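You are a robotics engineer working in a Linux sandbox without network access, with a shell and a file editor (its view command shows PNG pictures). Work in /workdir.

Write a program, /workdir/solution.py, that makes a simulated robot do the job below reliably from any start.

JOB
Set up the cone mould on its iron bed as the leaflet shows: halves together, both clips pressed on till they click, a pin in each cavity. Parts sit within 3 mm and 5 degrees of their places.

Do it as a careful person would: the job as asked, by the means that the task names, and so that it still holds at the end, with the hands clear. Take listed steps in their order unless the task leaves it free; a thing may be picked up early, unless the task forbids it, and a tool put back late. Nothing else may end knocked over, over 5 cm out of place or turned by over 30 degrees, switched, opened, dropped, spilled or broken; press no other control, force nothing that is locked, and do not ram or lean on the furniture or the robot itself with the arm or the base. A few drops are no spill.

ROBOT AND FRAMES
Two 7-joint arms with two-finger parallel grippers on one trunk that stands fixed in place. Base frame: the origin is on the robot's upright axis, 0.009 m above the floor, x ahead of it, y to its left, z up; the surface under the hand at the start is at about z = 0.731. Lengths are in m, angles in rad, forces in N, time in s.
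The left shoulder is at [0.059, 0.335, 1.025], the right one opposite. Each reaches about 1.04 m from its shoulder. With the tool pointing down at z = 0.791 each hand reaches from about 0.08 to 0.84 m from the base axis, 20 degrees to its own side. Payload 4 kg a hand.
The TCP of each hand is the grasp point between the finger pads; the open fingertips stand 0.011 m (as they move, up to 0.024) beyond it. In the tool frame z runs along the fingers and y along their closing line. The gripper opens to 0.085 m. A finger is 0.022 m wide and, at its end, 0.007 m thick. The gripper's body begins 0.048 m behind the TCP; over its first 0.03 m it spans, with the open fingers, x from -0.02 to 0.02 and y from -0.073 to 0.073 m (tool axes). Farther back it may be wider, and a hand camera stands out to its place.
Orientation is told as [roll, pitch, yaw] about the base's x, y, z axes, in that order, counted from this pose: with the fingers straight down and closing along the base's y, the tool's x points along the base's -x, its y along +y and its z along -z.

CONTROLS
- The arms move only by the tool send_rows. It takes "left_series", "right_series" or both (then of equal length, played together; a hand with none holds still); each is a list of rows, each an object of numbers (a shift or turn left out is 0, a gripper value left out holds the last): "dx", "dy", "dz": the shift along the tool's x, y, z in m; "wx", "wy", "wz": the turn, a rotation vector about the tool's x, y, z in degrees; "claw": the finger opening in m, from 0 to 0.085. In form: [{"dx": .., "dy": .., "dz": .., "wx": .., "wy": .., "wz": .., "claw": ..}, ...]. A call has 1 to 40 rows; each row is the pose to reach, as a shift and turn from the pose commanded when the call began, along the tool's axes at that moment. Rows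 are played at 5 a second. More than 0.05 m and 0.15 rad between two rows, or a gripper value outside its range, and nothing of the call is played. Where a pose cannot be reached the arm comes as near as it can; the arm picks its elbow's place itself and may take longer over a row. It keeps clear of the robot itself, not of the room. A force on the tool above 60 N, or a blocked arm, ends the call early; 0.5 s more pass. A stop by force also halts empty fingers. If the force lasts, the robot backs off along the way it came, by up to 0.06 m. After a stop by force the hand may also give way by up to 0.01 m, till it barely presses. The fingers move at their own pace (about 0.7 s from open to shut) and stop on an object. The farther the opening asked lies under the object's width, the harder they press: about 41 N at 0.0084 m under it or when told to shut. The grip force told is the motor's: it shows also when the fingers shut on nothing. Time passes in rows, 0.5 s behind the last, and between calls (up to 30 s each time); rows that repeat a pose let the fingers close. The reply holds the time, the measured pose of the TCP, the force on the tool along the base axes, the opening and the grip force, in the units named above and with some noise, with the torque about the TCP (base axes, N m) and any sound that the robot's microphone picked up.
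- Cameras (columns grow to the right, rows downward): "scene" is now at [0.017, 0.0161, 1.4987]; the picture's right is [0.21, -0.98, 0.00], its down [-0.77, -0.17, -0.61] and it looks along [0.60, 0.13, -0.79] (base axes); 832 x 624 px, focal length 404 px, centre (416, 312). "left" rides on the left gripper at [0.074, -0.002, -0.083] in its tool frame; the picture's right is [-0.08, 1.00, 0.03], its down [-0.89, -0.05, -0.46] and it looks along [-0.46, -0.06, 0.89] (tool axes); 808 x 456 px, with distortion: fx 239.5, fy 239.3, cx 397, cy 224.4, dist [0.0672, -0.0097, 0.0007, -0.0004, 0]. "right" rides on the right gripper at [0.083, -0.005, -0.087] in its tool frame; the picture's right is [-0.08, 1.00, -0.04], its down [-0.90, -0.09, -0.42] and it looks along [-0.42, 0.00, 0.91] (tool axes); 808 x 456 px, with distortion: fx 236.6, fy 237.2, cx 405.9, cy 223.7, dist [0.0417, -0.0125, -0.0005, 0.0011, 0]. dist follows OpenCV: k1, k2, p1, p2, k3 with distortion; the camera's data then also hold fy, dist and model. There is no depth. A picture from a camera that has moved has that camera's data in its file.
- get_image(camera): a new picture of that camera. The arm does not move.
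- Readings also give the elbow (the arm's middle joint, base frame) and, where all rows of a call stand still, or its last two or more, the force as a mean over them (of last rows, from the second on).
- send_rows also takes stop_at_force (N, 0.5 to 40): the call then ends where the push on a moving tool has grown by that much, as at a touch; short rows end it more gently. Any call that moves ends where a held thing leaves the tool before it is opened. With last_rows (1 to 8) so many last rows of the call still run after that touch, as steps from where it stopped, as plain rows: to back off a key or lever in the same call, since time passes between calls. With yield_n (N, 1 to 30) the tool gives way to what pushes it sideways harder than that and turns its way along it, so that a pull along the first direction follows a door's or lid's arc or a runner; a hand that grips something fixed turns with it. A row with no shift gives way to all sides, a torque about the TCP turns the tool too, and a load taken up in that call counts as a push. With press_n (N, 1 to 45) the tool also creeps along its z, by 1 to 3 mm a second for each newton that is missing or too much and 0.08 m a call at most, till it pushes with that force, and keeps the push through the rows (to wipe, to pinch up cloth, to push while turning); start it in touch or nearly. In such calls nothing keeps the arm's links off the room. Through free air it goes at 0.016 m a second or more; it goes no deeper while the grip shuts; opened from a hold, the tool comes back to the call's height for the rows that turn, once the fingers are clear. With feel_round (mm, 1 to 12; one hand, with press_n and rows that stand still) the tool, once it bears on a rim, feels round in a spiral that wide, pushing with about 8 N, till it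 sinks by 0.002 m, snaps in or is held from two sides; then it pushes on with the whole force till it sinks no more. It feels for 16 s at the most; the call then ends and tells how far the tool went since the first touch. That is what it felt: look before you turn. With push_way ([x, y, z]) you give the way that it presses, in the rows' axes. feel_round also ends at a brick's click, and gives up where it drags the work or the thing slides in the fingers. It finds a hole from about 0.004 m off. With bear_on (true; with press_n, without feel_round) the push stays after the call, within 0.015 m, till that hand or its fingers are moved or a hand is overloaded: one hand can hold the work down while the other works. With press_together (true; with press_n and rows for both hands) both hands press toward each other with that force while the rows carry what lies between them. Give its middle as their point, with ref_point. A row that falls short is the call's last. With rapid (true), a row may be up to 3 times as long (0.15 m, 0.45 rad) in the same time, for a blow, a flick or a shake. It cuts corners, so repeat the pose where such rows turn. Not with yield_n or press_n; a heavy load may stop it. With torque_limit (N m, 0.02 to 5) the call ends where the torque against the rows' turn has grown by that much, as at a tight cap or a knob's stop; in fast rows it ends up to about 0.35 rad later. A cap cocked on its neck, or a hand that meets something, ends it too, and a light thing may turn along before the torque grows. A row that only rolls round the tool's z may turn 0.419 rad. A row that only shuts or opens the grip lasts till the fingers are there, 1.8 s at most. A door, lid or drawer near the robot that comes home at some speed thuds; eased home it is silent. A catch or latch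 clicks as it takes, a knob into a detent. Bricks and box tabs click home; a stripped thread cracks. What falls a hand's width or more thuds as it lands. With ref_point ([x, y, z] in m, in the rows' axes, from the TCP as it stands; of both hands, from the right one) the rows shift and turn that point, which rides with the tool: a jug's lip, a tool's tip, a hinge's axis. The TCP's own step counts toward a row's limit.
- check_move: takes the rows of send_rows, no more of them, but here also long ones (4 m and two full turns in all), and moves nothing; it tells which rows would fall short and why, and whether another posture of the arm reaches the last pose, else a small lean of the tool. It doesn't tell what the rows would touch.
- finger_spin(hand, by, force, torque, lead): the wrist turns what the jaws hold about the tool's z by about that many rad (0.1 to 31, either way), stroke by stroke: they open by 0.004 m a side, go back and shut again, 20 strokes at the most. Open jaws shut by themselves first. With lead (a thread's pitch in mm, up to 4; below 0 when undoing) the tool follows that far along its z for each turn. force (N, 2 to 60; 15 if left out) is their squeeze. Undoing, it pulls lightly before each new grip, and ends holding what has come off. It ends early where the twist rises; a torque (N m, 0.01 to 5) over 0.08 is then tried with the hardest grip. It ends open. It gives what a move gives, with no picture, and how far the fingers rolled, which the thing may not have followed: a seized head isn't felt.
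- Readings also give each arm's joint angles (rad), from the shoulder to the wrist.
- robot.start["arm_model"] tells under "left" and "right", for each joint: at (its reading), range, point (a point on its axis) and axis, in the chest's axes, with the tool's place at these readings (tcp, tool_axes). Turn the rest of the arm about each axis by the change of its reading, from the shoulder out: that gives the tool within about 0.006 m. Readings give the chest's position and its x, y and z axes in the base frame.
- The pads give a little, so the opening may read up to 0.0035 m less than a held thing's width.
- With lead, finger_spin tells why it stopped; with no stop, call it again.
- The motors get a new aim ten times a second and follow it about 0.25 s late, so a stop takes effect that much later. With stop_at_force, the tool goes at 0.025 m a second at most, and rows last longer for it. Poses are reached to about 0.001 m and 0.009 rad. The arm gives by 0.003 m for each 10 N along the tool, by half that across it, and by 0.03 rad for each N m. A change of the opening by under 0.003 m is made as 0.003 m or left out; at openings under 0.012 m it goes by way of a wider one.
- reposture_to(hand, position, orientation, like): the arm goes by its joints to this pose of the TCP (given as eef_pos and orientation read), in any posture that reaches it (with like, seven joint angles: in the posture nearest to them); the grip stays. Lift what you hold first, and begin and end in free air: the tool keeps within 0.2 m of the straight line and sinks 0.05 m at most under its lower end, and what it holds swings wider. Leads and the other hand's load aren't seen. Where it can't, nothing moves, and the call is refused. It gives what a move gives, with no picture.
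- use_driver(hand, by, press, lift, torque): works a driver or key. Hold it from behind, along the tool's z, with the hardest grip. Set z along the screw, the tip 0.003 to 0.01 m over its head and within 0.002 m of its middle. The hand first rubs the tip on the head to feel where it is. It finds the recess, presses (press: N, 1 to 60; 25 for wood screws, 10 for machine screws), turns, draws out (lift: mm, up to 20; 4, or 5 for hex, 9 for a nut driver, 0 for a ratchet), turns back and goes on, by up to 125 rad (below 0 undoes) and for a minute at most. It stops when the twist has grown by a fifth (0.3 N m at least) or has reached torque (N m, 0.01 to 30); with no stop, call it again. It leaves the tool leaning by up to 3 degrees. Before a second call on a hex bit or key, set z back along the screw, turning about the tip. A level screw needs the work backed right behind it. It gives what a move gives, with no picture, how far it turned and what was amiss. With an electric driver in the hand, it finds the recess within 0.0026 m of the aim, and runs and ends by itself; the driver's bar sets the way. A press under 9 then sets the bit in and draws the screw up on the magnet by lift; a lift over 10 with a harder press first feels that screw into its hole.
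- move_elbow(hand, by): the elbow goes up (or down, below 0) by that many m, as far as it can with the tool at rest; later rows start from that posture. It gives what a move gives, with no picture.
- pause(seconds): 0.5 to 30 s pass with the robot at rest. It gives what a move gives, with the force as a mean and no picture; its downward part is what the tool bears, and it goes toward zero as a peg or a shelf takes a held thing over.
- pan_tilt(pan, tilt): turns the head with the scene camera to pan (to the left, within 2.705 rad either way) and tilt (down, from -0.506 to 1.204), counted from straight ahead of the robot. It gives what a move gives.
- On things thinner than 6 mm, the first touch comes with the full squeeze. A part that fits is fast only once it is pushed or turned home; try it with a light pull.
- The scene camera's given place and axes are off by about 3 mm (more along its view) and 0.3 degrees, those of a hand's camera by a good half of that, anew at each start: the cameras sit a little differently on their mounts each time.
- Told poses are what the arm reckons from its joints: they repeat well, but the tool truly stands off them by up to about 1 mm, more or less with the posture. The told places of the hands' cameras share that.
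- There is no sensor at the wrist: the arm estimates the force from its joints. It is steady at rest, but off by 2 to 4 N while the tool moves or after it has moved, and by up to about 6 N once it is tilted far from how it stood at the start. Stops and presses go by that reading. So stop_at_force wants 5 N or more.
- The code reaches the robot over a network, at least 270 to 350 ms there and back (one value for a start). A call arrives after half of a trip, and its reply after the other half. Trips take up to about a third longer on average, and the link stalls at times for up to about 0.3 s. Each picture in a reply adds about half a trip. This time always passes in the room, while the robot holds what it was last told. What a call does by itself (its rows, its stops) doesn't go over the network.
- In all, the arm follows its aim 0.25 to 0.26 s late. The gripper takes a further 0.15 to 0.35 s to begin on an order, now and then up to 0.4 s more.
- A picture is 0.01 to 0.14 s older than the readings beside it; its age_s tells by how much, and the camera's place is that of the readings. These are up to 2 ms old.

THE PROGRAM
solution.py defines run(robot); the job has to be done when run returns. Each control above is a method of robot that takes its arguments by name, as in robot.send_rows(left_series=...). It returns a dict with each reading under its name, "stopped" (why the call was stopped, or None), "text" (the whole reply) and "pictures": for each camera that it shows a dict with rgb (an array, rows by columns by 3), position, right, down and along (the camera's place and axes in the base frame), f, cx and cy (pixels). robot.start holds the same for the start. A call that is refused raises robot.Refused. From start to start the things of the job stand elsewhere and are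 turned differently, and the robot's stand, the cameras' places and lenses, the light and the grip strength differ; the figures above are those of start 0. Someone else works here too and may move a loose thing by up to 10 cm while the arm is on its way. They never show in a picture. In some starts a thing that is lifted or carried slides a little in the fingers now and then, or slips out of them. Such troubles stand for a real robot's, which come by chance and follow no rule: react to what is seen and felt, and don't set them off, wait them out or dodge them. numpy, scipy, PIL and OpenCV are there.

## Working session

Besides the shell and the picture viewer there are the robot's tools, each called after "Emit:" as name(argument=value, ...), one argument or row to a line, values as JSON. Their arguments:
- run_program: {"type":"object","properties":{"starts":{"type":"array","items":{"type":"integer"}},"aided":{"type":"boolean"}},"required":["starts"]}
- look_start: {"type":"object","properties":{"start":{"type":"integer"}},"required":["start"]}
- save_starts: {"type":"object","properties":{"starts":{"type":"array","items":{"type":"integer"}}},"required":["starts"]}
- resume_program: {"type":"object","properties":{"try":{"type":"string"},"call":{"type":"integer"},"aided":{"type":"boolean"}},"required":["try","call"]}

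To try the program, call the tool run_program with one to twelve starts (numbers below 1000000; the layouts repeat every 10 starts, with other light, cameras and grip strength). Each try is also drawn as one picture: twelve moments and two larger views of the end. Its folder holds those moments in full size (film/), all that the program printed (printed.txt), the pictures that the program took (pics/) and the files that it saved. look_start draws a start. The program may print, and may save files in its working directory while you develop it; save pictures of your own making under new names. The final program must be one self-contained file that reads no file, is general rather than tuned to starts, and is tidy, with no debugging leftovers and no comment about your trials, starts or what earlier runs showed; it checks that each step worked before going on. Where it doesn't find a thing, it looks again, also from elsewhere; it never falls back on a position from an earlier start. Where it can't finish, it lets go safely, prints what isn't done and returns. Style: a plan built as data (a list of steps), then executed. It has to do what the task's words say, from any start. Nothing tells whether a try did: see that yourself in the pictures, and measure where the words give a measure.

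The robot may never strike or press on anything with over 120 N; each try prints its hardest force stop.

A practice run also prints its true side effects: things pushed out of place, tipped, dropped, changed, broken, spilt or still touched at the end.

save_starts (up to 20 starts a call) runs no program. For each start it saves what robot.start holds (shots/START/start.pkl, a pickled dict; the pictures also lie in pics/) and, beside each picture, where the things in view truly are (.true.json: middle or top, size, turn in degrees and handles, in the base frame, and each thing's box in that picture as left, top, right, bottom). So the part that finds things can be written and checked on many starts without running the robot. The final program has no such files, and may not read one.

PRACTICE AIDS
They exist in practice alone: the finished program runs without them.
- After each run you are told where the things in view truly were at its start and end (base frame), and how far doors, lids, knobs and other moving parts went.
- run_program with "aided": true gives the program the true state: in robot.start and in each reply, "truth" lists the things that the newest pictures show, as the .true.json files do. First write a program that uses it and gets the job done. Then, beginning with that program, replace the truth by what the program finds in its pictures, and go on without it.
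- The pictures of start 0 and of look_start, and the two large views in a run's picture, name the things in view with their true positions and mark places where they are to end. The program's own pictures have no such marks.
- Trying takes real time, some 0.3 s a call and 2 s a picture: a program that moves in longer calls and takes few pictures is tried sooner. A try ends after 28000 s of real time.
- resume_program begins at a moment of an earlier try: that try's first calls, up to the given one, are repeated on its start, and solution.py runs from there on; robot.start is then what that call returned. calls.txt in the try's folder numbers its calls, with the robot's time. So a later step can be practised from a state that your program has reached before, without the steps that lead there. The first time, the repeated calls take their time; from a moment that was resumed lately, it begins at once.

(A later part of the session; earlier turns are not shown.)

```bash
cd /workdir && cat src/50_space.py src/60_grips.py
```

```text
# ---------------------------------------------------------------------------------------------
# Free space and ways through it
# ---------------------------------------------------------------------------------------------

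def box_skin(low, high, spacing):
    axes = [np.linspace(a, b, int((b - a) / spacing) + 2) for a, b in zip(low, high)]
    points = np.stack(np.meshgrid(*axes), -1).reshape(-1, 3)
    return points[((points == low) | (points == high)).any(1)]


def finger_points(opening):
    return np.vstack([box_skin(*hand_boxes(opening)[i], 4 * MM) for i in (0, 1, 5, 6)])


def palm_points(opening):
    return np.vstack([box_skin(*corners, 13 * MM) for corners in np.delete(hand_boxes(opening), (0, 1, 5, 6), 0)])


class Space:
    """Distances to the things on the bench, each taken as solid down to the bench, and to the walls."""

    LEVELS = np.r_[0:90:2, 90:420:15] * MM

    def __init__(self, bench, things):
        self.bench = bench
        self.to_map = shift(-bench.left, -bench.front) @ inverse(bench.bed.pose)
        self.extent = np.array([bench.right + 0.25 - bench.left, bench.back - bench.front])
        heights = np.zeros((self.extent / MM).astype(int), np.float32)
        for thing in things:
            for piece in thing.shape.pieces:
                self.draw(heights, apply(self.to_map @ thing.pose, piece))
        clutter = np.zeros_like(heights)
        spots = apply(self.to_map, bench.clutter)
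        clutter[self.cells(spots, heights.shape)] = spots[:, 2]
        heights = np.maximum(heights, cv2.dilate(clutter, np.ones((5, 5), np.uint8)))
        self.gaps = np.empty((len(self.LEVELS), *heights.shape), np.uint8)
        below = np.full(heights.shape, 255, np.uint8)
        for i, (z, rise) in enumerate(zip(self.LEVELS, np.diff(self.LEVELS, prepend=0))):
            beside = cv2.distanceTransform((heights <= z).astype(np.uint8), cv2.DIST_L2, 5)
            self.gaps[i] = below = np.minimum(cv2.convertScaleAbs(np.minimum(beside, 200), alpha=2),
                                              cv2.add(below, round(2 * rise / MM)))

    @staticmethod
    def cells(points, shape):
        return tuple(np.clip(np.rint(points[..., i] / MM).astype(int), 0, shape[i] - 1) for i in (0, 1))

    def draw(self, heights, corners):
        rows, columns = (slice(cells.min(), cells.max() + 1) for cells in self.cells(corners, heights.shape))
        spots = np.moveaxis(np.mgrid[rows, columns], 0, -1) * MM
        faces = np.unique(ConvexHull(corners).equations.round(7), axis=0)
        up = np.where(np.abs(faces[:, 2]) < 1e-6, 1e-6, faces[:, 2])
        crossings = (0.3 * MM - spots @ faces[:, :2].T - faces[:, 3]) / up
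        top, bottom = crossings[..., up > 0].min(-1), crossings[..., up < 0].max(-1)
        heights[rows, columns] = np.maximum(heights[rows, columns], np.where(top >= bottom, top, 0))

    def gap(self, points):
        """Distance from each point to the nearest thing or wall; the bench top does not count."""
        points = apply(self.to_map, points)
        layer = np.clip(np.searchsorted(self.LEVELS, points[..., 2]) - 1, 0, None)
        things = (self.gaps[(layer, *self.cells(points, self.gaps.shape[1:]))] - 1.0) * (MM / 2)
        things += np.maximum(points[..., 2] - self.LEVELS[-1], 0)
        return np.minimum(things, np.minimum(points[..., 0], self.extent[1] - points[..., 1]) - 0.008)

    def least_gap(self, poses, points):
        batches = np.array_split(poses, len(poses) // 200 + 1)
        return np.concatenate([self.gap(apply_each(batch, points)).min(1) for batch in batches])

    def least_height(self, poses, points):
        return (poses[:, 2, :3] @ points.T).min(1) + poses[:, 2, 3] - self.bench.z


def other_hand(hand):
    return HANDS[1 - HANDS.index(hand)]


def tool_pose(x, y, z, yaw, tilt):
    """At yaw 180 the camera is on the far side; tilt swings the fingers toward the camera's side."""
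    return shift(x, y, z) @ turn(Z, yaw) @ turn(Y, tilt) @ DOWN


PARKED = {"left": tool_pose(0.33, 0.31, 1.08, 150, 10), "right": tool_pose(0.33, -0.42, 1.08, -150, 10)}


def shortfall(value, wanted):
    """0 where the value is as large as wanted, rising to 1 where it is zero."""
    return np.maximum(1 - value / wanted, 0) ** 2


class Pilot:
    """Chooses postures and takes the arms from one to the next without touching anything."""

    STYLES = np.array(list(itertools.product((-45, -20, 0, 20, 45), (1, -1))))

    def __init__(self, body):
        self.body = body
        self.parked = {hand: body.arms[hand].postures(PARKED[hand][None], np.array([5]), np.array([1]))[0][0]
                       for hand in HANDS}

    def bulk_points(self, hand, opening):
        return np.vstack([palm_points(opening), box_skin(*self.body.camera_box(hand), 15 * MM)])

    def arm_gap(self, hand, joints, space, others):
        """Least distance of the links from the room, the head's post and the other arm in the posture others."""
        centres, radii = self.body.arms[hand].balls(joints)
        post = norm(centres[..., :2]) - 0.09
        gaps = np.minimum(np.minimum(space.gap(centres), centres[..., 2] - space.bench.z), post)
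        other = self.body.arms[other_hand(hand)]
        balls, sizes = other.balls([others])
        gripper = apply(other.forward([others])[0][0], [(0.02, 0, -0.06)])
        apart = norm(centres[:, :, None] - np.vstack([balls[0], gripper])) - np.r_[sizes, 0.11]
        return (np.minimum(gaps, apart.min(-1)) - radii).min(1)

    def stances(self, hand, poses, rise, space):
        """For each pose and each style of posture, its cost and the posture at rise above that pose."""
        arm, count = self.body.arms[hand], len(self.STYLES)
        swivel, bend = np.tile(self.STYLES, (len(poses), 1)).T
        poses = np.repeat(poses, count, axis=0)
        costs, raised = np.full(len(poses), np.inf), np.zeros((len(poses), 7))
        if len(poses):
            low, fine = arm.postures(poses, swivel, bend)
            fine &= arm.room(low) > 0.12
            if fine.any():
                low = low[fine]
                high, reached = arm.settle(low, shift(z=rise) @ poses[fine])
                room = np.minimum(arm.room(low), arm.room(high))
                gap = np.minimum(*(self.arm_gap(hand, q, space, self.parked[other_hand(hand)]) for q in (low, high)))
                drift = np.abs(high - low).max(1)
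                cost = (3 * shortfall(room, 0.5) + 3 * shortfall(gap, 0.06) + shortfall(np.abs(low[:, 5]), 0.5)
                        + drift + 0.3 * (swivel[fine] / 45) ** 2)
                costs[fine] = np.where(reached & (room > 0.12) & (gap > 0.012) & (drift < 0.7), cost, np.inf)
                raised[fine] = high
        return costs.reshape(-1, count), raised.reshape(-1, count, 7)

    def way_gaps(self, hand, joints, space, points):
        """For each posture of a way, how far arm, hand and load stay from everything."""
        poses = self.body.arms[hand].forward(joints)[0]
        return np.min([space.least_gap(poses, points), space.least_height(poses, points) - 0.04,
                       self.arm_gap(hand, joints, space, self.body.joints(other_hand(hand)))], axis=0)

    def way(self, hand, start, goal, space, points):
        """A free way from one posture to another, with the gap that it keeps at every step, or None.

        The joints turn evenly while the TCP keeps to a straight line, to its own arc, or to a bow."""
        arm = self.body.arms[hand]
        ends = arm.forward([start, goal])[0][:, :3, 3]
        count = int(max(8, np.abs(goal - start).max() / 0.1, norm(ends[1] - ends[0]) / 0.025))
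        first, last = np.minimum(self.way_gaps(hand, np.array([start, goal]), space, points) - 3 * MM, 0.015)
        open_air = np.array([0.5, 0.4 * arm.shoulder[1], 0]) - ends.mean(0) * (1, 1, 0)
        bows = ((0, 0), (0.03, 0), (0.07, 0), (0.05, 0.5), (0.13, 0), (0.13, 0.6), (0.22, 0.3), (0.22, 1))
        for (rise, pull), straightness in itertools.product(bows, ((1, 1, 1), (0, 0, 1), (0, 0, 0))):
            share = np.linspace(0, 1, count + int(rise / 0.012) + 1)[:, None]
            joints = start + share * (goal - start)
            poses = arm.forward(joints)[0]
            poses[:, :3, 3] += (ends[0] + share * (ends[1] - ends[0]) - poses[:, :3, 3]) * straightness
            poses[:, :3, 3] += (1 - np.abs(2 * share - 1) ** 3) * (rise * Z + pull * open_air)
            joints, reached = arm.settle(joints, poses, 6)
            wanted = np.interp(share[:, 0], (0, 0.3, 0.7, 1), (first, 0.015, 0.015, last))
            if reached.all() and self.passable(hand, joints, space, points, wanted):
                return joints, poses, wanted
        return None

    def route(self, hand, goal, space, points):
        """Ways that lead from where the arm is to a posture, if need be by a stop in open air."""
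        start, arm = self.body.joints(hand), self.body.arms[hand]
        direct = self.way(hand, start, goal, space, points)
        if direct:
            return [direct]
        stops = (start + goal + self.parked[hand]) / 3 + np.random.default_rng(0).normal(0, 0.4, (200, 7))
        stops = stops[(arm.room(stops) > 0.2) & (self.way_gaps(hand, stops, space, points) > 0.04)]
        for stop in sorted(stops, key=lambda q: norm(q - start) + norm(q - goal))[:6] + [self.parked[hand]]:
            there = self.way(hand, start, stop, space, points)
            onward = there and self.way(hand, stop, goal, space, points)
            if onward:
                return [there, onward]
        raise NoWay(f"the {hand} arm has no free way")

    def passable(self, hand, joints, space, points, wanted):
        room = self.body.arms[hand].room(joints)
        return (room.min() >= min(0.04, room[0] - 0.01) and np.abs(np.diff(joints, axis=0)).max() < 0.35
                and (self.way_gaps(hand, joints, space, points) >= wanted).all())

    def travel(self, hand, goal, space, load=np.zeros((0, 3))):
        """Take the arm to a posture. load is the points of what it holds, in the tool frame."""
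        body, arm = self.body, self.body.arms[hand]
        points = np.vstack([finger_points(body.opening(hand))[::3], self.bulk_points(hand, body.opening(hand)), load])
        for joints, poses, wanted in self.route(hand, goal, space, points):
            followed = [body.joints(hand)]
            for pose in poses[1:]:
                followed.append(arm.settle(followed[-1][None], pose[None], 3)[0][0])
            followed = np.array(followed)
            astray = np.abs(followed[-1] - joints[-1]).max()
            if (astray < 0.8 and self.passable(hand, followed, space, points, wanted)
                    and self.passable(hand, np.linspace(followed[-1], joints[-1], 5), space, points, wanted[-1])):
                stopped = body.glide(hand, *poses[1:], stride=0.04) or (astray > 0.15 and body.swing(hand, joints[-1]))
            else:
                stopped = self.swing_along(hand, joints, space, points, wanted)
            if stopped:
                raise Setback(f"the {hand} arm was stopped on its way: {stopped}")

    def swing_along(self, hand, joints, space, points, wanted):
        """Follow a way by the joints, in as few stretches as keep close to it and as the robot accepts."""
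        arm, here, longest = self.body.arms[hand], 0, len(joints)
        poses = arm.forward(joints)[0]
        while here < len(joints) - 1:
            for there in range(min(here + longest, len(joints) - 1), here, -1):
                stretch = np.linspace(joints[here], joints[there], there - here + 1)
                close = norm((arm.forward(stretch)[0] - poses[here:there + 1])[:, :3, 3]).max() < 0.04
                if close and self.passable(hand, stretch, space, points, wanted[here:there + 1]):
                    break
            try:
                stopped = self.body.swing(hand, joints[there])
            except NoWay:
                if there > here + 1:
                    longest = (there - here) // 2
                    continue
                stopped = self.body.glide(hand, poses[there], dwell=0)
            if stopped:
                return stopped
            here, longest = there, 2 * longest
        return None


# ---------------------------------------------------------------------------------------------
# Choosing grips
# ---------------------------------------------------------------------------------------------

HOVER = 0.065


@dataclass(eq=False)
class Site:
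    """Where a part can be pinched: a point that goes between the ends of the pads, the closing line,
    the width there and the points on which the pads can bear. Some sites serve only to move it."""
    centre: np.ndarray
    across: np.ndarray
    width: float
    bearing: np.ndarray
    cost: float = 0.0
    mounts: bool = True
    leans: tuple = (0,)


def grip_sites(thing, size):
    mm, name = size * MM, thing.kind.name

    def site(centre, across, width, bearing, *rest):
        return Site(np.array(centre) * mm, across, width * mm, bearing * mm, *rest)

    if name == "clip":
        wide, leg = (-6, -2, 2, 6), CLIP_SPAN / 2 - 1
        return ([site((0, 0, z), Y, CLIP_SPAN, box(wide, (0,), (0, -4, -8, -12))) for z in (-6, -8)]
                + [site((0, 0, -10), Y, CLIP_SPAN, box(wide, (0,), (-8, -12, -16)), 0.5, False)]
                + [site((0, 0, CLIP_BACK / 2), Z, CLIP_BACK, box(wide, wide, (0,)), 1.0, False, (0, -15, 15))]
                + [site((0, y, z), X, CLIP_WIDTH, box((0,), (y,), np.add(wide, z)), 1.0, False, (0, -15, 15))
                   for y in (-leg, leg) for z in (-6, -18)])
    if name == "pin":
        sideways = heading(np.cross(thing.pose[2, :3], Z))
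        lines = [turn(Z, sideways + spin)[:3, 0] for spin in range(0, 180, 20)]
        handle, needle = box((0,), (0,), np.arange(8, 26, 2)), box((0,), (0,), np.arange(-28, -10, 2))
        return ([site((0, 0, z), line, PIN_HANDLE, handle) for z in (17, 20, 23) for line in lines]
                + [site((0, 0, z), line, 3.7, needle, 1.5, False) for z in (-19, -25) for line in lines])
    land = np.array([-4, 0, 4])
    return ([site((x, 0, z), Y, HALF_THICK, box(x + land, (0,), (30, 34, 38, 42)), cost, True, (0, -12, 12))
             for x, z, cost in ((0, 33, 0), (-31, 33, 0.4), (31, 33, 0.4), (-62, 38, 1.5), (62, 38, 1.5))]
            + [site((x, 0, 8), Y, HALF_THICK, box(x + land, (0,), (4, 8, 12)), 1.5, False) for x in (-62, 62)]
            + [site((x, 0, HALF_HEIGHT / 2), Z, HALF_HEIGHT, box(x + land, land, (0,)), 1.0, False) for x in (-66, 66)])


@dataclass(eq=False)
class Grip:
    """The tool's pose in the part's frame as it closes, and the part's pose in the tool's once it has."""
    site: Site
    tool: np.ndarray
    held: np.ndarray
    opening: float
    cost: float


def in_boxes(points, boxes, margin):
    return ((points[:, None] > boxes[:, 0] - margin) & (points[:, None] < boxes[:, 1] + margin)).all(-1).any()


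def grips(thing, space):
    """The grips that fingers coming straight down can take on the thing."""
    found = []
    for site in grip_sites(thing, space.bench.size):
        centre, across, tip = apply(thing.pose, site.centre), thing.pose[:3, :3] @ site.across, fingertip(site.width)
        if abs(across[2]) > 0.45:
            continue
        shut = finger_points(site.width)
        jaws = [(site.width + spare * MM, finger_points(site.width + spare * MM), aside * MM * Y, cost)
                for spare, aside, cost in ((24, 0, 0), (15, 0, 0.3), (8, 0, 1), (10, 3.5, 2), (10, -3.5, 2))]
        down = unit(across * across[2] - Z)
        for line, tilt, lean in itertools.product((across, -across), np.arange(-45, 70, 7.5), site.leans):
            upright = frame(centre, np.c_[np.cross(line, down), line, down])
            tool = upright @ turn(Y, tilt) @ shift(z=9 * MM - tip)
            tool[2, 3] += max(0, 1.2 * MM - space.least_height(tool[None], shut)[0])
            held = inverse(tool) @ thing.pose
            bearing, skin = apply(held, site.bearing), apply(held, thing.shape.skin)
            hold = (ramp(np.abs(bearing[:, 0]), 11 * MM, 8 * MM) * ramp(bearing[:, 2], tip, tip - 3 * MM)).mean()
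            if hold < 0.35 or in_boxes(skin, hand_boxes(site.width + 4 * MM), 1.5 * MM):
                continue
            tool = about(centre, turn(upright[:3, 0], lean)) @ tool
            passing = np.vstack([skin - drop * tool[2, :3] for drop in (0, 0.012, 0.025)])
            options = []
            for opening, points, aside, cost in jaws:
                if options and cost > options[-1].cost:
                    break
                gap = space.least_gap(tool[None], np.vstack([shut, points]) + aside)[0]
                if (gap > MM and space.least_height(tool[None], points + aside)[0] > 0
                        and not in_boxes(passing - aside, hand_boxes(opening), MM)):
                    options.append(Grip(site, inverse(thing.pose) @ tool @ frame(aside), held, opening,
                                        cost + 3 * shortfall(gap, 7 * MM)))
            if options:
                grip = min(options, key=lambda option: option.cost)
                grip.cost += site.cost + 4 * (1 - hold) ** 2 + abs(lean) / 8 + abs(across[2]) + 0.3 * (tilt / 45) ** 2
                found.append(grip)
    return found


@dataclass(eq=False)
class Transfer:
    """How a thing gets to a goal: the hand, its grip, and the postures above the two places."""
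    cost: float
    thing: Thing
    hand: str
    grip: Grip
    goal: np.ndarray
    above_thing: np.ndarray
    above_goal: np.ndarray


def approaches(pilot, hand, tools, openings, space):
    """For each tool pose and style of posture, the cost of coming down to it and the posture above it."""
    costs = np.full((len(tools), len(pilot.STYLES)), np.inf)
    raised = np.zeros((*costs.shape, 7))
    for opening in np.unique(openings):
        chosen = np.flatnonzero(openings == opening)
        poses, fingers, bulk = tools[chosen], finger_points(opening), pilot.bulk_points(hand, opening)
        opened = np.vstack([finger_points(WIDE_OPEN)[::5], pilot.bulk_points(hand, WIDE_OPEN)[::2]])
        near = np.minimum(space.least_gap(poses, fingers), space.least_height(poses, fingers) * 20 + 0.01)
        far = np.min([space.least_gap(poses, bulk), space.least_height(poses, bulk),
                      space.least_gap(shift(z=HOVER) @ poses, opened)], axis=0)
        free = (near > 0.5 * MM) & (far > 2 * MM)
        stance_costs, raised[chosen[free]] = pilot.stances(hand, poses[free], HOVER, space)
        costs[chosen[free]] = stance_costs + 3 * (shortfall(near, 5 * MM) + shortfall(far, 12 * MM))[free, None]
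    return costs, raised


def transfers(pilot, thing, choices, goals, goal_costs, space):
    """The best way for each hand to bring the thing to one of the goals with one of the grips."""
    found = []
    for hand in HANDS if choices else ():
        takes, above_thing = approaches(pilot, hand, thing.pose @ np.array([grip.tool for grip in choices]),
                                        np.array([grip.opening for grip in choices]), space)
        takes += np.array([grip.cost for grip in choices])[:, None]
        takes += 0.1 * np.abs(above_thing - pilot.body.joints(hand)).max(-1)
        best = [i for i in np.argsort(takes.min(1))[:60] if np.isfinite(takes[i].min())]
        if not best:
            continue
        tools = np.vstack([goals @ inverse(choices[i].held) for i in best])
        openings = np.repeat([choices[i].site.width + 5 * MM for i in best], len(goals))
        puts, above_goal = approaches(pilot, hand, tools, openings, space)
        puts, above_goal = puts.reshape(len(best), len(goals), -1), above_goal.reshape(len(best), len(goals), -1, 7)
        turning = np.abs(above_goal[:, :, :, None] - above_thing[best][:, None, None]).sum(-1)
        totals = (puts + goal_costs[:, None])[..., None] + takes[best][:, None, None] + 0.08 * turning
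        i, goal, put, take = np.unravel_index(totals.argmin(), totals.shape)
        if np.isfinite(totals.min()):
            found.append(Transfer(totals.min(), thing, hand, choices[best[i]], goals[goal],
                                  above_thing[best[i], take], above_goal[i, goal, put]))
    return found


def handy_rests(thing, bench):
    """Ways to set the thing down, each with a cost, the best heading, and points that want room around them.

    A half that has fallen over is stood on its end, from where it can be turned upright."""
    rests, along, close_by = thing.kind.rests, heading(bench.bed.pose[:3, 0]), ring(0.03, 0.005, 6)
    if "half" in thing.kind.name:
        along += 180 * (thing.kind.name == "pale half")
        lengthwise = box(np.linspace(-0.09, 0.09, 7), (0,), (0.005,))
        ways = [(rests[0], 0, along, lengthwise), (rests[1], 8, along + 90, lengthwise)]
        if thing.pose[2, 2] < 0.8:
            ways += [(rests[2] @ twin, 3, along, close_by) for twin in thing.kind.twins]
        return ways
    behind = np.array([(*(unit(rests[0][:2, 2]) * far), max(0.005, far / 3 - 0.01)) for far in np.linspace(-0.04, 0.2, 9)])
    spins = (0, 180) if thing.kind.name == "clip" else np.array([0, 160, 180, 200]) - heading(thing.pose[2])
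    ways = [(rests[0] @ turn(Z, spin), 0, 180 - heading(rests[0][:3, 2]), behind) for spin in spins]
    if thing.kind.name == "clip":
        ways += [(rest @ turn(Z, spin), cost, 0, close_by) for rest, cost in ((rests[2], 2), (rests[1], 6)) for spin in spins]
    return ways


def handy_places(thing, space):
    """Poses on the open bench from which the thing is easier to mount, and how far each is from ideal."""
    spots = space.bench.top(0.02, inset=0.11).reshape(-1, 3)
    places = np.array([frame(spot) for spot in spots])
    goals, costs = [], []
    for (rest, extra, ideal, needed), off in itertools.product(handy_rests(thing, space.bench), range(-120, 121, 30)):
        poses = places @ turn(Z, ideal + off)
        cost = 12 * shortfall(space.least_gap(poses, needed), 0.07) + 4 * norm(spots[:, :2] - (0.52, 0.08))
        goals.append(poses[cost.argmin()] @ rest)
        costs.append(cost.min() + (off / 50) ** 2 + extra)
    return np.array(goals), np.array(costs)


def rolled(pin, length):
    """A lying pin after its collar has rolled this far; like a cone, it goes round a point beyond its handle."""
    radius = 4.4 * pin.shape.corners[:, 0].max()
    return replace(pin, pose=about(apply(pin.pose, radius * Z), turn(Z, np.degrees(length / radius))) @ pin.pose)
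```

```bash
cd /workdir && cat src/70_fitter.py
```

```text
# ---------------------------------------------------------------------------------------------
# Looking around and handling parts
# ---------------------------------------------------------------------------------------------

@dataclass(frozen=True)
class Seat:
    """Where a part belongs on the bed, in mm for a kit of nominal size, and the yaws that it may have."""
    part: str
    place: tuple
    yaws: tuple

    def poses(self, bench):
        """The poses that are right for the part; clips and pins go by where the mould was last seen."""
        place = np.multiply(self.place, bench.size * MM)
        if "half" not in self.part and PALE in bench.mounted:
            place[:2] += PALE.misfit(bench.mounted[PALE], bench)[0][:2]
        return np.array([bench.bed.pose @ frame(place) @ turn(Z, yaw) for yaw in self.yaws])

    def filled(self, bench):
        return Thing(bench.kinds[self.part], self.poses(bench)[0], resting=False)

    def misfit(self, thing, bench):
        """How far a thing is from this seat along the bed's axes, and by how many degrees it is turned."""
        poses = self.poses(bench)
        axes = [2] if self.part == "pin" else [0, 1, 2]
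        turned = min(max(angle(pose[:3, i], thing.pose[:3, i]) for i in axes) for pose in poses)
        return (thing.pose[:3, 3] - poses[0][:3, 3]) @ bench.bed.pose[:3, :3], turned


PARTING = 0.3
DARK = Seat("dark half", (0, PARTING + HALF_THICK / 2, PLATE), (0,))
PALE = Seat("pale half", (0, PARTING - HALF_THICK / 2, PLATE), (180,))
CLIPS = [Seat("clip", (x, PARTING, PLATE + HALF_HEIGHT), (0, 180)) for x in CLIP_SEATS]
PINS = [Seat("pin", (x, PARTING, PLATE + HALF_HEIGHT), tuple(range(0, 360, 15))) for x in CAVITIES]
SEATS = [DARK, PALE, *CLIPS, *PINS]

# How far from its seat a part can still be brought home without being lifted: shifts, then turns in rad.
SLACK = {"dark half": np.array([5 * MM, 55 * MM, 1 * MM, 0.01, 0.01, 0.15]),
         "pale half": np.array([5 * MM, 25 * MM, 1 * MM, 0.01, 0.01, 0.15]),
         "clip": np.array([12 * MM, 3 * MM, 8 * MM, 0.03, 0.15, 0.05]),
         "pin": np.array([7 * MM, 7 * MM, 5 * MM, 0.17, 0.17, 0.001])}

LOOKOUTS = {"left": [(0.45, 0.28), (0.74, 0.30), (0.68, 0.03)], "right": [(0.48, -0.38), (0.72, -0.25), (0.42, -0.06)]}
ASIDES = [(0, 0), (0.04, -0.07), (-0.04, -0.03), (0.06, -0.02), (0, -0.11)]
WIDER_SEARCH = 0.6
TOUCH = 8.0
AWKWARD = 4.0


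def apart(a, b):
    """Distance and degrees between two poses."""
    step = inverse(a) @ b
    return np.array([norm(step[:3, 3]), np.degrees(norm(rotvec(step[:3, :3])))])


def cheapest(options):
    return min(options, key=lambda option: option.cost, default=None)


class Fitter:
    """Keeps track of the bench and moves parts about on it, with one hand at a time."""

    def __init__(self, robot):
        self.body = Body(robot)
        self.pilot = Pilot(self.body)
        self.bench, self.hand, self.clear_height = None, HANDS[0], 0.0
        self.transfer, self.load, self.width = None, None, 0.0
        self.asides, self.failed_grips = itertools.cycle(ASIDES), []
        self.has_room, self.fast, self.untouched = False, set(), False

    @property
    def tool(self):
        return self.body.pose(self.hand)

    def space(self, *without):
        return Space(self.bench, self.bench.things(*without))

    # Looking

    def look(self):
        return self.bench.tint(self.body.look(self.hand))

    def overview(self):
        """Pictures of the whole bench, each time from somewhat other places. Begins and ends parked."""
        views, aside = [self.body.look("scene")], next(self.asides)
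        for hand, spots in LOOKOUTS.items():
            for x, y in np.add(spots, aside):
                self.body.glide(hand, tool_pose(x, y, 1.04, 180, 25), stride=0.045, opening=WIDE_OPEN)
                views.append(self.body.look(hand))
            self.body.glide(hand, PARKED[hand], stride=0.045)
        return views

    def survey(self):
        """Find the fixed things, correct the cameras' mounts on the way, and find the parts."""
        body = self.body
        for hand in HANDS:
            body.swing(hand, self.pilot.parked[hand])
        views = self.overview()
        for hand in HANDS:
            body.fixes[hand] = camera_fix([view for view in views if view.camera == hand], body.mounts[hand])
        for view in views:
            view.pose = view.told @ body.fixes[view.camera]
        pose, size, quality = find_bed(views, bench_height(views))
        if quality < GOOD_ENOUGH:
            raise Setback("the bed is not to be seen")
        pivots = {hand: inverse(body.mounts[hand])[:3, 3] for hand in HANDS} | {"scene": np.zeros(3)}
        pose, size, swivels = agree_on_bed(views, pose, size, pivots)
        body.fixes = {camera: body.fixes[camera] @ swivel for camera, swivel in swivels.items()}
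        bench = self.bench = Bench(pose, size)
        for view in views:
            view.pose = view.told @ body.fixes[view.camera]
        bench.find_bounds(views[0])
        bench.fixed.append(find_leaflet([bench.tint(view) for view in views], pose))
        bench.fixed += bench.find(bench.kinds["rack"], 1, [bench.tint(view) for view in views], bench.fixed)
        self.take_stock(views)

    def take_stock(self, views):
        """Find the parts for all seats that are still empty."""
        bench = self.bench
        bench.loose, wanted = [], [seat.part for seat in SEATS if seat not in bench.mounted]
        names = [name for name in wanted if "half" in name]
        halves = bench.find(bench.kinds["pale half"], len(names), views, bench.things()) if names else []
        halves.sort(key=lambda half: bench.lightness(half, views))
        bench.loose = [replace(half, kind=bench.kinds[name]) for half, name in zip(halves[::-1], names[::-1])]
        for name in ("clip", "pin"):
            if name in wanted:
                bench.loose += bench.find(bench.kinds[name], wanted.count(name), views, bench.things())
        if len(bench.loose) < len(wanted):
            bench.right = WIDER_SEARCH
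        bench.find_clutter(views)

    def track(self, thing, views):
        """The thing as these views show it, near where it was last seen."""
        span = thing.shape.radius / 2
        spans = (span, span, 0, 0, 0, 0.4) if thing.resting else (span, span, 2 * MM, 0.1, 0.1, 0.4)
        leeway = RESTING if thing.resting else FREE * (1, 1, 0.3, 0.6, 0.6, 1)
        seen = hunt(thing, Evidence(views, self.bench.things(thing), wary=False), spans, leeway, expected=True)
        return replace(seen, pose=unspun(seen.pose, thing.pose)) if thing.kind.name == "pin" else seen

    def inspect(self, seat, views):
        """See whether a part is at its seat or just short of it, and note where exactly."""
        bench, slack = self.bench, SLACK[seat.part]
        guess = bench.mounted.pop(seat, seat.filled(bench))
        evidence = Evidence(views, bench.things(), wary=False)
        seen = hunt(guess, evidence, slack, np.minimum(slack / 2, FREE), bench.bed.pose[:3, :3], expected=True)
        off, turned = seat.misfit(seen, bench)
        print("inspect", seat.part, "q%.2f" % seen.quality, (off / MM).round(1), "%.1f" % turned)  # DEV
        near = (np.abs(off) < slack[:3] + 3 * MM).all() and off[1] < 0.01 and turned < np.degrees(slack[3:].max()) + 2
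        if near and seen.quality > CONVINCING:
            bench.mounted[seat] = seen

    # Moving

    def park(self, hand):
        if np.abs(self.body.joints(hand) - self.pilot.parked[hand]).max() > 0.3:
            self.pilot.travel(hand, self.pilot.parked[hand], self.space())

    def go_above(self, hand, joints):
        """Bring a hand to a posture, with the other one out of the way."""
        self.park(other_hand(hand))
        self.hand, self.clear_height = hand, 0.0
        load = apply(self.load.pose, self.load.shape.skin[::3]) if self.load else np.zeros((0, 3))
        self.pilot.travel(hand, joints, self.space(), load)
        self.clear_height = self.tool[2, 3]
        if not self.load and self.body.opening(hand) < WIDE_OPEN - 4 * MM:
            self.body.jaws(hand, WIDE_OPEN)

    def reach(self, tools, opening, *touched):
        """Bring an empty hand above the handiest of the tool poses, earlier ones first, and return that pose."""
        tools, space, options = np.array(tools), self.space(*touched), []
        for hand in HANDS:
            costs, joints = approaches(self.pilot, hand, tools, np.full(len(tools), opening), space)
            costs += 0.4 * np.abs(joints - self.body.joints(hand)).max(-1) + np.linspace(0, 2, len(tools))[:, None]
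            best = np.unravel_index(costs.argmin(), costs.shape)
            options.append((costs[best], hand, joints[best], tools[best[0]]))
        cost, hand, joints, tool = min(options, key=lambda option: option[0])
        if not np.isfinite(cost):
            raise NoWay("neither hand can get there")
        self.go_above(hand, joints)
        return tool

    def move(self, *goals, **options):
        stopped = self.body.glide(self.hand, *goals, **options)
        if stopped:
            raise Setback(f"the hand was stopped: {stopped}")

    def feel(self, goal, force=TOUCH, **options):
        """Move slowly toward a pose until something is touched; tells whether that happened."""
        self.untouched = False
        stopped = self.body.glide(self.hand, goal, stop_at_force=force, **options)
        if self.load and not self.holds():
            raise Setback(f"the {self.load.kind.name} slipped out of the fingers")
        return bool(stopped)

    def line_up(self, goal, **options):
        """Move to a pose in free air. Returns the correction that further aims on this line need."""
        self.move(goal, **options)
        if (apart(goal, self.tool) > (4 * MM, 3)).any():
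            raise Setback("the hand fell short of its aim")
        return goal @ inverse(self.tool)

    def lift(self):
        """Go straight up to the height at which the hand came."""
        for _ in range(3):
            rise = self.clear_height - self.tool[2, 3]
            if rise > 4 * MM:
                self.move(shift(z=rise) @ self.body.aims[self.hand], stride=0.015)

    # Handling

    def holds(self):
        return abs(self.body.opening(self.hand) - self.width) < min(3 * MM, self.width / 2)

    def confirm(self, thing, tool):
        """Look at a thing from just above, and return where a tool pose given in its frame now is."""
        seen = self.track(thing, [self.look()])
        print("seen", thing.kind.name, "q%.2f" % seen.quality, (apart(seen.pose @ tool, thing.pose @ tool) / (MM, 1)).round(1))  # DEV
        if seen.quality < GOOD_ENOUGH or (apart(seen.pose @ tool, thing.pose @ tool) > (7 * MM, 10)).any():
            raise Setback(f"the {thing.kind.name} is no longer where it was")
        return seen.pose @ tool

    def pick_up(self, transfer):
        thing, grip = transfer.thing, transfer.grip
        self.transfer = transfer
        self.go_above(transfer.hand, transfer.above_thing)
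        goal = self.confirm(thing, grip.tool)
        lag = self.line_up(shift(z=0.035) @ goal, opening=grip.opening, stride=0.01, dwell=3)
        self.move(lag @ goal, stop_at_force=TOUCH)
        self.width = self.body.jaws(self.hand, grip.site.width - 0.011)
        if abs(self.width - grip.site.width) > min(3 * MM, 0.7 * grip.site.width):
            self.body.jaws(self.hand, grip.opening)
            raise Setback(f"the jaws missed the {thing.kind.name}")
        self.bench.loose.remove(thing)
        self.load = Thing(thing.kind, grip.held, resting=False)
        self.lift()

    def check_load(self, view):
        """See whether the load has slid in the fingers, and if it clearly has, where to."""
        tool = self.tool
        fingers = Shape([box(*corners.T / MM) for corners in hand_boxes(self.width + 3 * MM)[:10]])
        view.open[4:-4, 4:-4] = 1
        evidence = Evidence([view], [Thing(Kind("fingers", fingers), tool)])
        guess, leeway = replace(self.load, pose=tool @ self.load.pose), np.array([MM, 0.5 * MM, MM, 0.01, 0.02, 0.01])
        still = refine(guess, evidence, leeway * 0.7, tool[:3, :3], (3, 2.5, 2))
        slid = max((polish(guess, evidence, leeway * (far, 1, far, 1, 2 * far, 1), tool[:3, :3]) for far in (4, 10)),
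                   key=lambda thing: thing.quality)
        print("load", *("q%.2f %s %.1f" % (t.quality, ((t.place - guess.place) @ tool[:3, :3] / MM).round(1), apart(guess.pose, t.pose)[1]) for t in (still, slid)))  # DEV
        if slid.quality > still.quality + 0.15:
            self.load = replace(slid, pose=inverse(tool) @ slid.pose)

    def carry(self, transfer):
        """Pick a thing up and hold it above its goal."""
        print("CARRY", describe(transfer))  # DEV
        self.pick_up(transfer)
        self.go_above(transfer.hand, transfer.above_goal)
        self.check_load(self.look())

    def holding_at(self, pose):
        return pose @ inverse(self.load.pose)

    def lower(self, goal, start=0.03):
        """Set the load down on a pose from a height above it. Returns how far above it it came to rest."""
        lag = self.line_up(self.holding_at(shift(z=start) @ goal), stride=0.01)
        if not self.feel(lag @ self.holding_at(shift(z=3 * MM) @ goal)):
            self.feel(lag @ self.holding_at(shift(z=-MM) @ goal), stride=MM)
        return (self.tool @ self.load.pose - goal)[2, 3]

    def let_go(self, wider=5 * MM):
        """Open the jaws a little, lift them clear, and return the thing as it was left."""
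        left = replace(self.load, pose=self.tool @ self.load.pose)
        self.body.jaws(self.hand, self.width + wider)
        self.load = self.transfer = None
        self.lift()
        self.body.jaws(self.hand, WIDE_OPEN)
        return left

    def options(self, thing, goals=None, obstacles=()):
        """Ways to mount a thing at one of the goals or, with no goals, to move it to a handier place."""
        space = Space(self.bench, [*self.bench.things(thing), *obstacles])
        choices = [grip for grip in grips(thing, space) if grip.site.mounts or goals is None]
        for grip in choices:
            grip.cost += 2 * sum((apart(thing.pose @ grip.tool, failed) < (0.012, 25)).all() for failed in self.failed_grips)
        goals, costs = handy_places(thing, space) if goals is None else (goals, np.zeros(len(goals)))
        return transfers(self.pilot, thing, choices, goals, costs, space)

    def note_loose(self, expected):
        """See where a thing that was just moved has come to rest."""
        seen = self.track(expected, [self.look()])
        print("left q%.2f" % seen.quality, (apart(seen.pose, expected.pose) / (MM, 1)).round(1))  # DEV
        if seen.quality < GOOD_ENOUGH:
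            raise Setback(f"the {seen.kind.name} did not stay where it was put")
        self.bench.loose.append(seen)

    def shift_aside(self, transfer):
        self.carry(transfer)
        self.lower(transfer.goal)
        self.let_go(0.015)
        self.note_loose(Thing(transfer.thing.kind, transfer.goal))

    def way_out(self, pin):
        """Which way (1 or -1) a pin has to roll to come where it can be gripped; 0 if neither helps."""
        space, ways = self.space(pin), [1, -1]
        for length in np.arange(1, 8) * 0.012:
            ways = [way for way in ways if space.least_gap(rolled(pin, way * length).pose[None], pin.shape.skin)[0] > 0
                    or not pin.resting]
            for way in ways:
                if self.options(rolled(pin, way * length)):
                    return way
        return 0

    def roll(self, pin, way):
        """Roll a pin a short way with the shut fingertips on its collar."""
        print("ROLL", pin.place, way)  # DEV
        ahead = unit(rolled(pin, way * MM).place - pin.place)
        crest = pin.place + Z * (PIN_COLLAR / 2 * self.bench.size * MM + fingertip(0))
        tool = self.reach([tool_pose(*(crest - behind * MM * ahead), heading(ahead) + yaw, 0)
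                           for behind in (6, 0, -3) for yaw in (0, 180, 25, 205, -25, 155)], 0, pin)
        length = (crest - tool[:3, 3]) @ ahead + 8 * MM
        tool = self.confirm(pin, inverse(pin.pose) @ tool)
        lag = self.line_up(shift(z=0.012) @ tool, opening=0, stride=0.01, dwell=3)
        self.feel(lag @ shift(z=-4 * MM) @ tool, 5, stride=1.5 * MM)
        self.feel(frame(2 * length * ahead - MM * Z) @ self.body.aims[self.hand], 15, stride=3 * MM)
        self.lift()
        self.body.jaws(self.hand, WIDE_OPEN)
        self.bench.loose.remove(pin)
        self.note_loose(rolled(pin, way * length))

    def free_up(self, things):
        """Do something about things that no hand can take: move a neighbour away, or roll one out."""
        neighbours = [other for other in self.bench.loose
                      if other not in things and min(other.depth(thing.place) for thing in things) < 0.07]
        clearing = cheapest(option for other in neighbours for option in self.options(other))
        if clearing:
            return self.shift_aside(clearing)
        for thing in things:
            way = thing.kind.name == "pin" and abs(thing.pose[2, 2]) < 0.6 and self.way_out(thing)
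            if way:
                return self.roll(thing, way)
        raise Setback(f"neither hand can take the {things[0].kind.name} as it lies")

    def fetch(self, part, goals):
        """Hold a part above one of the goals and return that goal. What lies awkwardly is moved first."""
        just_moved = False
        for _ in range(8):
            things = [thing for thing in self.bench.loose if thing.kind.name == part]
            if not things:
                raise Setback(f"no loose {part} is to be seen")
            things = [thing for thing in things if not thing.resting] or things
            direct = cheapest(option for thing in things for option in self.options(thing, goals))
            detour = None
            if not direct or (direct.cost > AWKWARD and not just_moved):
                detour = cheapest(option for thing in things for option in self.options(thing))
            if direct and (not detour or direct.cost < detour.cost + 2):
                self.carry(direct)
                return direct.goal
            just_moved = bool(detour)
            if detour:
                self.shift_aside(detour)
            else:
                self.free_up(things)
        raise Setback(f"the {part} does not come to lie where it can be taken")

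    def stand_back(self):
        """Put back what the hand still holds, and take both hands out of the way."""
        if self.transfer:
            self.failed_grips.append(self.transfer.thing.pose @ self.transfer.grip.tool)
        if self.load and self.holds():
            try:
                self.lift()
                self.go_above(self.hand, self.transfer.above_thing)
                self.lower(self.transfer.thing.pose)
            except Setback:
                if self.holds():
                    self.body.glide(self.hand, shift(z=self.bench.z - self.tool[2, 3]) @ self.body.aims[self.hand], stop_at_force=TOUCH)
                    self.clear_height = self.tool[2, 3] + HOVER
            self.let_go(0.01)
        self.load = self.transfer = None
        self.lift()
        for hand in (self.hand, other_hand(self.hand)):
            self.park(hand)

    def look_again(self, *seats):
        """Look at the whole bench anew: at the mounted parts, at seats like these, and for the loose parts."""
        views = [self.bench.tint(view) for view in self.overview()]
        self.bench.loose = []
        for seat in SEATS:
            if seat in self.bench.mounted or any(other and other.part == seat.part for other in seats):
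                self.inspect(seat, views)
        self.take_stock(views)
        self.has_room = PALE in self.bench.mounted
```

```bash
cd /workdir && cat src/80_job.py; cat dev/cover.py dev/drop.py dev/main.py
```

```text
# ---------------------------------------------------------------------------------------------
# The steps of the job
# ---------------------------------------------------------------------------------------------

LANDING = -56.0     # halves come down here, in front of the funnel that the bed's rails make
FINGER_ROOM = 0.02  # the pale half is let go this far in front of the dark one
RIM = 2.2 * MM      # a pin that stops higher than this may stand on the rim of its cavity
PROBES = [(0, 0), (1.8, 0), (-1.8, 0), (0, 1.8), (0, -1.8), (2.2, 2.2), (-2.2, -2.2), (2.2, -2.2), (-2.2, 2.2)]
CLOSE_ENOUGH = (2.6 * MM, 4.0)


def find_kit(fitter, _):
    fitter.survey()


def make_room(fitter, _):
    """Move away what lies on the bed, or so near it that the mould would block its way."""
    bench = fitter.bench
    mould = [seat.filled(bench) for seat in SEATS]
    first = PALE if DARK in bench.mounted else DARK
    for thing in [thing for thing in bench.loose if thing.kind.name != first.part]:
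        if bench.bed.depth(apply(thing.pose, thing.shape.skin)).min() < 0.05:
            later = thing.resting and cheapest(fitter.options(thing, obstacles=mould[:1] if "half" in thing.kind.name else mould))
            if not later or later.cost > AWKWARD:
                now = cheapest(fitter.options(thing))
                if now and (not later or now.cost < later.cost - 1):
                    fitter.shift_aside(now)
    fitter.has_room = True


def stand_half(fitter, seat):
    """Set a half down at the front of the bed and slide it back between the rails."""
    bench = fitter.bench
    home = seat.poses(bench)[0]
    goal = bench.along(y=-FINGER_ROOM) @ home if seat == PALE else home
    fitter.fetch(seat.part, goal[None])
    landing = bench.along(y=(LANDING - seat.place[1]) * bench.size * MM, z=1.2 * MM) @ home
    lag = fitter.line_up(fitter.holding_at(shift(z=0.03) @ landing), stride=0.015)
    fitter.feel(lag @ fitter.holding_at(landing))
    if (fitter.tool @ fitter.load.pose - landing)[2, 3] > 4 * MM:
        raise Setback(f"the {seat.part} does not come down on the bed")
    fitter.feel(lag @ fitter.holding_at(bench.along(y=2 * MM * (seat == DARK), z=1.2 * MM) @ goal), 12)
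    fitter.feel(shift(z=-3 * MM) @ fitter.body.aims[fitter.hand], 6, stride=MM)
    fitter.fast.discard(seat)
    bench.mounted[seat] = replace(fitter.let_go(), pose=goal)
    fitter.inspect(seat, [fitter.look()])


def push_back(fitter, seat):
    """Straddle the mould and push a half toward the fence, low down, with the front finger's tip."""
    bench = fitter.bench
    face = bench.bed.pose @ shift(0, (seat.place[1] - HALF_THICK / 2) * bench.size * MM, (PLATE * bench.size + 4.6) * MM)
    end = fitter.reach([face @ shift(z=abs(tilt) * 0.2 * MM) @ turn(X, 15) @ shift(y=WIDE_OPEN / 2) @ tool_pose(0, 0, 0, yaw, tilt)
                        @ shift(z=-fingertip(WIDE_OPEN)) for tilt in (0, 10, -10) for yaw in (0, 180)],
                       WIDE_OPEN, bench.mounted[seat])
    start = bench.along(y=seat.misfit(bench.mounted[seat], bench)[0][1] - 6 * MM) @ end
    lag = fitter.line_up(shift(z=0.055) @ start)
    fitter.move(lag @ start, stop_at_force=TOUCH)
    fitter.feel(lag @ bench.along(y=2 * MM) @ end, 25, stride=3 * MM)
    fitter.move(bench.along(y=-8 * MM) @ fitter.body.aims[fitter.hand])


def push_to_fence(fitter, seat):
    push_back(fitter, seat)
    fitter.lift()
    bench = fitter.bench
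    bench.mounted[seat] = seat.filled(bench)
    fitter.inspect(seat, [fitter.look()])


def close_mould(fitter, seat):
    """Push the pale half onto the dowels, then squeeze both halves, which also measures the joint."""
    bench, body = fitter.bench, fitter.body
    push_back(fitter, seat)
    thickness = 2 * HALF_THICK * bench.size * MM
    middle = bench.bed.pose @ shift(0, (PARTING + 0.3) * MM, 27 * bench.size * MM + fingertip(thickness))
    fitter.move(min((middle @ turn(Z, yaw) @ DOWN for yaw in (0, 180)), key=lambda pose: apart(pose, fitter.tool)[1]),
                stop_at_force=TOUCH)
    width = body.jaws(fitter.hand, thickness - 0.015)
    body.jaws(fitter.hand, WIDE_OPEN)
    fitter.lift()
    bench.mounted[seat], view = seat.filled(bench), fitter.look()
    for half in (DARK, PALE):
        fitter.inspect(half, [view])
    if width > thickness + 1.5 * MM:
        raise Setback("a gap stays between the halves")
    fitter.fast.add(seat)


def put_clip(fitter, seat):
    goal = fitter.fetch(seat.part, seat.poses(fitter.bench))
    clicks = fitter.body.clicks
    if fitter.lower(goal, 0.038) > 0.01:
        raise Setback("the clip does not go over the mould")
    (fitter.fast.add if fitter.body.clicks > clicks else fitter.fast.discard)(seat)
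    fitter.bench.mounted[seat] = replace(fitter.let_go(0.012), pose=goal)


def clip_offset(fitter, seat):
    """How far along the mould the clip is seen to be from its seat."""
    bench, view = fitter.bench, fitter.look()
    for each in (PALE, seat):
        fitter.inspect(each, [view])
        if each not in bench.mounted:
            raise Setback(f"the {each.part} is not to be seen in its place")
    return seat.misfit(bench.mounted[seat], bench)[0][0]


def press_clip(fitter, seat):
    """Slide the clip along the mould to its seat if need be, then press on its back until it clicks."""
    bench, body = fitter.bench, fitter.body
    span, clicks = CLIP_SPAN * bench.size * MM, body.clicks
    astride = fingertip(span) - 0.014
    tool = fitter.reach(seat.poses(bench) @ shift(z=astride) @ DOWN, span + 0.014)
    for _ in range(2):
        offset = clip_offset(fitter, seat)
        if abs(offset) < 1.2 * MM:
            break
        lag = fitter.line_up(bench.along(offset, 0, 0.025) @ tool, opening=span + 0.014, dwell=3)
        fitter.move(lag @ bench.along(offset) @ tool, stop_at_force=TOUCH)
        body.jaws(fitter.hand, span - 4 * MM)
        fitter.feel(lag @ shift(z=0.5 * MM) @ tool, stride=MM)
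        body.jaws(fitter.hand, WIDE_OPEN)
        fitter.lift()
    on_top = shift(z=CLIP_BACK * MM + fingertip(0) - astride) @ tool
    body.jaws(fitter.hand, 0)
    lag = fitter.line_up(shift(z=0.016) @ on_top)
    fitter.feel(lag @ shift(z=-3 * MM) @ on_top, 6, stride=1.5 * MM)
    for force in (12, 18, 24, 31, 38, 45):
        if body.clicks == clicks:
            body.press(fitter.hand, force)
    if body.clicks > clicks:
        fitter.fast.add(seat)
    fitter.lift()


def put_pin(fitter, seat):
    """Lower a pin into its cavity. If its plug comes down on the rim, try a little to each side."""
    bench = fitter.bench
    goal = fitter.fetch(seat.part, seat.poses(bench))
    heights = [fitter.lower(goal, 0.055)]
    if heights[0] > 0.012:
        raise Setback("the pin does not go into its cavity")
    aims = [bench.along(x * MM, y * MM) @ goal for x, y in PROBES]
    while min(heights) > RIM and np.ptp(heights) < RIM and len(heights) < len(aims):
        heights.append(fitter.lower(aims[len(heights)], heights[0] + 5 * MM))
    if heights[-1] > RIM:
        fitter.lower(aims[np.argmax(np.array(heights) < min(heights) + RIM)], heights[0] + 5 * MM)
    fitter.let_go()
    fitter.inspect(seat, [fitter.look()])


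def reseat_pin(fitter, seat):
    fitter.bench.loose.append(fitter.bench.mounted.pop(seat))
    put_pin(fitter, seat)
    check_mould(fitter, seat)


def check_mould(fitter, _):
    """Look down on the finished mould from two places."""
    bench, views = fitter.bench, []
    for x in (-0.06, 0.06):
        fitter.reach([bench.bed.pose @ tool_pose(x, -0.06, 0.075, -90 + yaw, 25) for yaw in (0, 20, -20)], WIDE_OPEN)
        views.append(fitter.look())
    for seat in SEATS:
        fitter.inspect(seat, views)
    fitter.untouched = True


def kit_found(fitter, _):
    return fitter.bench is not None


def room_made(fitter, _):
    return fitter.has_room


def mounted(fitter, seat):
    return kit_found(fitter, seat) and seat in fitter.bench.mounted


def in_place(fitter, seat):
    if not mounted(fitter, seat):
        return False
    off, turned = seat.misfit(fitter.bench.mounted[seat], fitter.bench)
    return np.less((norm(off), turned), CLOSE_ENOUGH).all()


def closed(fitter, seat):
    return in_place(fitter, seat) and seat in fitter.fast


def against_fence(fitter, seat):
    return in_place(fitter, seat) or mounted(fitter, PALE)


def clicked(fitter, seat):
    return mounted(fitter, seat) and seat in fitter.fast


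def checked(fitter, _):
    return fitter.untouched


@dataclass(frozen=True)
class Step:
    text: str
    action: Callable
    is_done: Callable
    seat: Seat = None


PLAN = [
    Step("find the kit", find_kit, kit_found),
    Step("make room around the bed", make_room, room_made),
    Step("stand the dark half on the bed", stand_half, mounted, DARK),
    Step("push the dark half against the fence", push_to_fence, against_fence, DARK),
    Step("stand the pale half in front of it", stand_half, mounted, PALE),
    Step("push the halves together", close_mould, closed, PALE),
    Step("put the left clip on", put_clip, mounted, CLIPS[0]),
    Step("press the left clip till it clicks", press_clip, clicked, CLIPS[0]),
    Step("put the right clip on", put_clip, mounted, CLIPS[1]),
    Step("press the right clip till it clicks", press_clip, clicked, CLIPS[1]),
    *(Step(f"put a pin in cavity {i + 1}", put_pin, mounted, PINS[i]) for i in (3, 2, 1, 0)),
    Step("check the mould", check_mould, checked),
    *(Step(f"set the pin in cavity {i + 1} straight", reseat_pin, in_place, seat) for i, seat in enumerate(PINS)),
]
TRIES = 8


def open_steps(fitter):
    return [step for step in PLAN if not step.is_done(fitter, step.seat)]


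def work_through_plan(fitter):
    """Always take the first step that is not done, so that whatever comes undone is done again."""
    tries, failed = Counter(), None
    while (steps := open_steps(fitter)) and tries[steps[0]] < TRIES:
        step = steps[0]
        try:
            if failed and fitter.bench:
                fitter.stand_back()
                fitter.look_again(failed.seat, step.seat)
                failed = None
                continue
            tries[step] += 1
            print("STEP", step.text)  # DEV
            step.action(fitter, step.seat)
            if not step.is_done(fitter, step.seat):
                raise Setback("it has not worked")
            failed = None
        except Setback as setback:
            print(f"{step.text}: {setback}")
            tries[step] += failed is not None
            failed = step


def run(robot):
    fitter = Fitter(robot)
    work_through_plan(fitter)
    try:
        if fitter.bench:
            fitter.stand_back()
    except Setback as setback:
        print(f"standing back: {setback}")
    left = [step.text for step in open_steps(fitter)]
    print("Not done: " + "; ".join(left) if left else "The cone mould is set up.")
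"""ideal-world check of the handling chain for random lies"""
from ex10 import *
from multiprocessing import Pool
cv2.setNumThreads(1)
RUNS=['012_start40','013_start51','013_start52','013_start53','012_start44','012_start45','014_start46','014_start47','013_start48','014_start49']
def chain_of(F,seat,verbose=False):
    B=F.bench;log=[]
    def route(t):
        h=t.hand;P=F.pilot;pts=np.vstack([finger_points(WIDE_OPEN)[::3],P.bulk_points(h,WIDE_OPEN)])
        F.body.state[h+'_joint angles']=P.parked[h]
        try:
            P.route(h,t.above_thing,F.space(),pts);F.body.state[h+'_joint angles']=t.above_thing;w=t.grip.site.width
            P.route(h,t.above_goal,F.space(t.thing),np.vstack([finger_points(w)[::3],P.bulk_points(h,w),apply(t.grip.held,t.thing.shape.skin[::3])]))
        except NoWay: log.append('NOROUTE')
        F.body.state[h+'_joint angles']=P.parked[h]
    def carry(t): route(t);log.append(describe(t) if verbose else 'M%.1f'%t.cost)
    def aside(t): route(t);log.append(describe(t) if verbose else 'a%.1f'%t.cost);B.loose.remove(t.thing);B.loose.append(Thing(t.thing.kind,t.goal))
    def roll(p,w): log.append('r');B.loose.remove(p);B.loose.append(rolled(p,w*0.012))
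    F.carry,F.shift_aside,F.roll=carry,aside,roll
    if hasattr(F,'shove'):
        def shove(t,plan): log.append('s');B.loose.remove(t);B.loose.append(plan[-1])
        F.shove=shove
    try: F.fetch(seat.part,seat.poses(B));return True,log
    except Setback as e: return False,log
def case(i):
    r=np.random.default_rng(i);F=fitter_at(RUNS[i%10],0);B=F.bench;B.loose=[]
    seat={'half':[DARK,PALE][r.integers(2)],'clip':CLIPS[r.integers(2)],'pin':PINS[r.integers(4)]}[sys.argv[1]]
    order=[DARK,PALE,*CLIPS,*PINS[::-1]]
    for s in order[:order.index(seat)]: B.mounted[s]=s.filled(B)
    K=B.kinds[seat.part];ri=r.integers(len(K.rests)) if r.random()<0.5 else 0;S=F.space();tight=r.random()<0.6
    rest=K.rests[ri]@(K.twins[r.integers(len(K.twins))] if ri else np.eye(4))
    while True:
        pose=B.bed.pose@shift(r.uniform(-0.45,0.4),r.uniform(-0.28,0.28))@turn(Z,r.uniform(0,360))@rest
        g=S.least_gap(pose[None],K.shape.skin)[0];lf=apply(inverse(B.fixed[1].pose),pose[:3,3])
        if g>MM and (g<0.012)==tight and not(abs(lf[0])<0.22 and lf[1]>0.0): break
    B.loose=[Thing(K,pose)];near=min(B.things(B.loose[0]),key=lambda o:o.depth(apply(pose,K.shape.skin)).min())
    nm=near.kind.name if near.depth(apply(pose,K.shape.skin)).min()<g+0.005 else 'other'
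    return F,seat,'%d %s rest%d %s %.0f %s'%(i,seat.part,ri,nm,g/MM,pose[:2,3].round(2)),tight
def one(i):
    F,seat,text,tight=case(i);t0=time.time();ok,log=chain_of(F,seat)
    return ok,tight,text+' %.0fs '%(time.time()-t0)+' '.join(log)
if __name__=='__main__':
    with Pool(2) as p: R=p.map(one,range(int(sys.argv[2])),1)
    for ok,t,s in R:
        if not ok or 'NOR' in s: print('ok  ' if ok else 'FAIL',s)
    print('tight',sum(r[0] for r in R if r[1]),sum(r[1] for r in R),'open',sum(r[0] for r in R if not r[1]),sum(not r[1] for r in R))
_check=Fitter.check_load;_dropped=Counter();_rng=[]
DROPS={'dark half':1,'pale half':1,'clip':1,'pin':2}
def check(self,view):
    if not _rng: _rng.append(np.random.default_rng(int(self.bench.size*1e6)))
    r=_rng[0];name=self.load.kind.name
    if _dropped[name]<DROPS[name] and r.random()<0.6:
        _dropped[name]+=1
        d=r.uniform(-1,1,2)*(0.05,0.04)-(0,0.02)
        self.move(self.bench.along(*d,0.015)@about(self.tool[:3,3],turn(r.normal(size=3),r.uniform(0,15)))@self.body.aims[self.hand])
        self.body.jaws(self.hand,WIDE_OPEN)
        raise Setback('TEST DROP')
    _check(self,view)
Fitter.check_load=check
TRIES=5
run=logged(run)
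run=logged(run)
```

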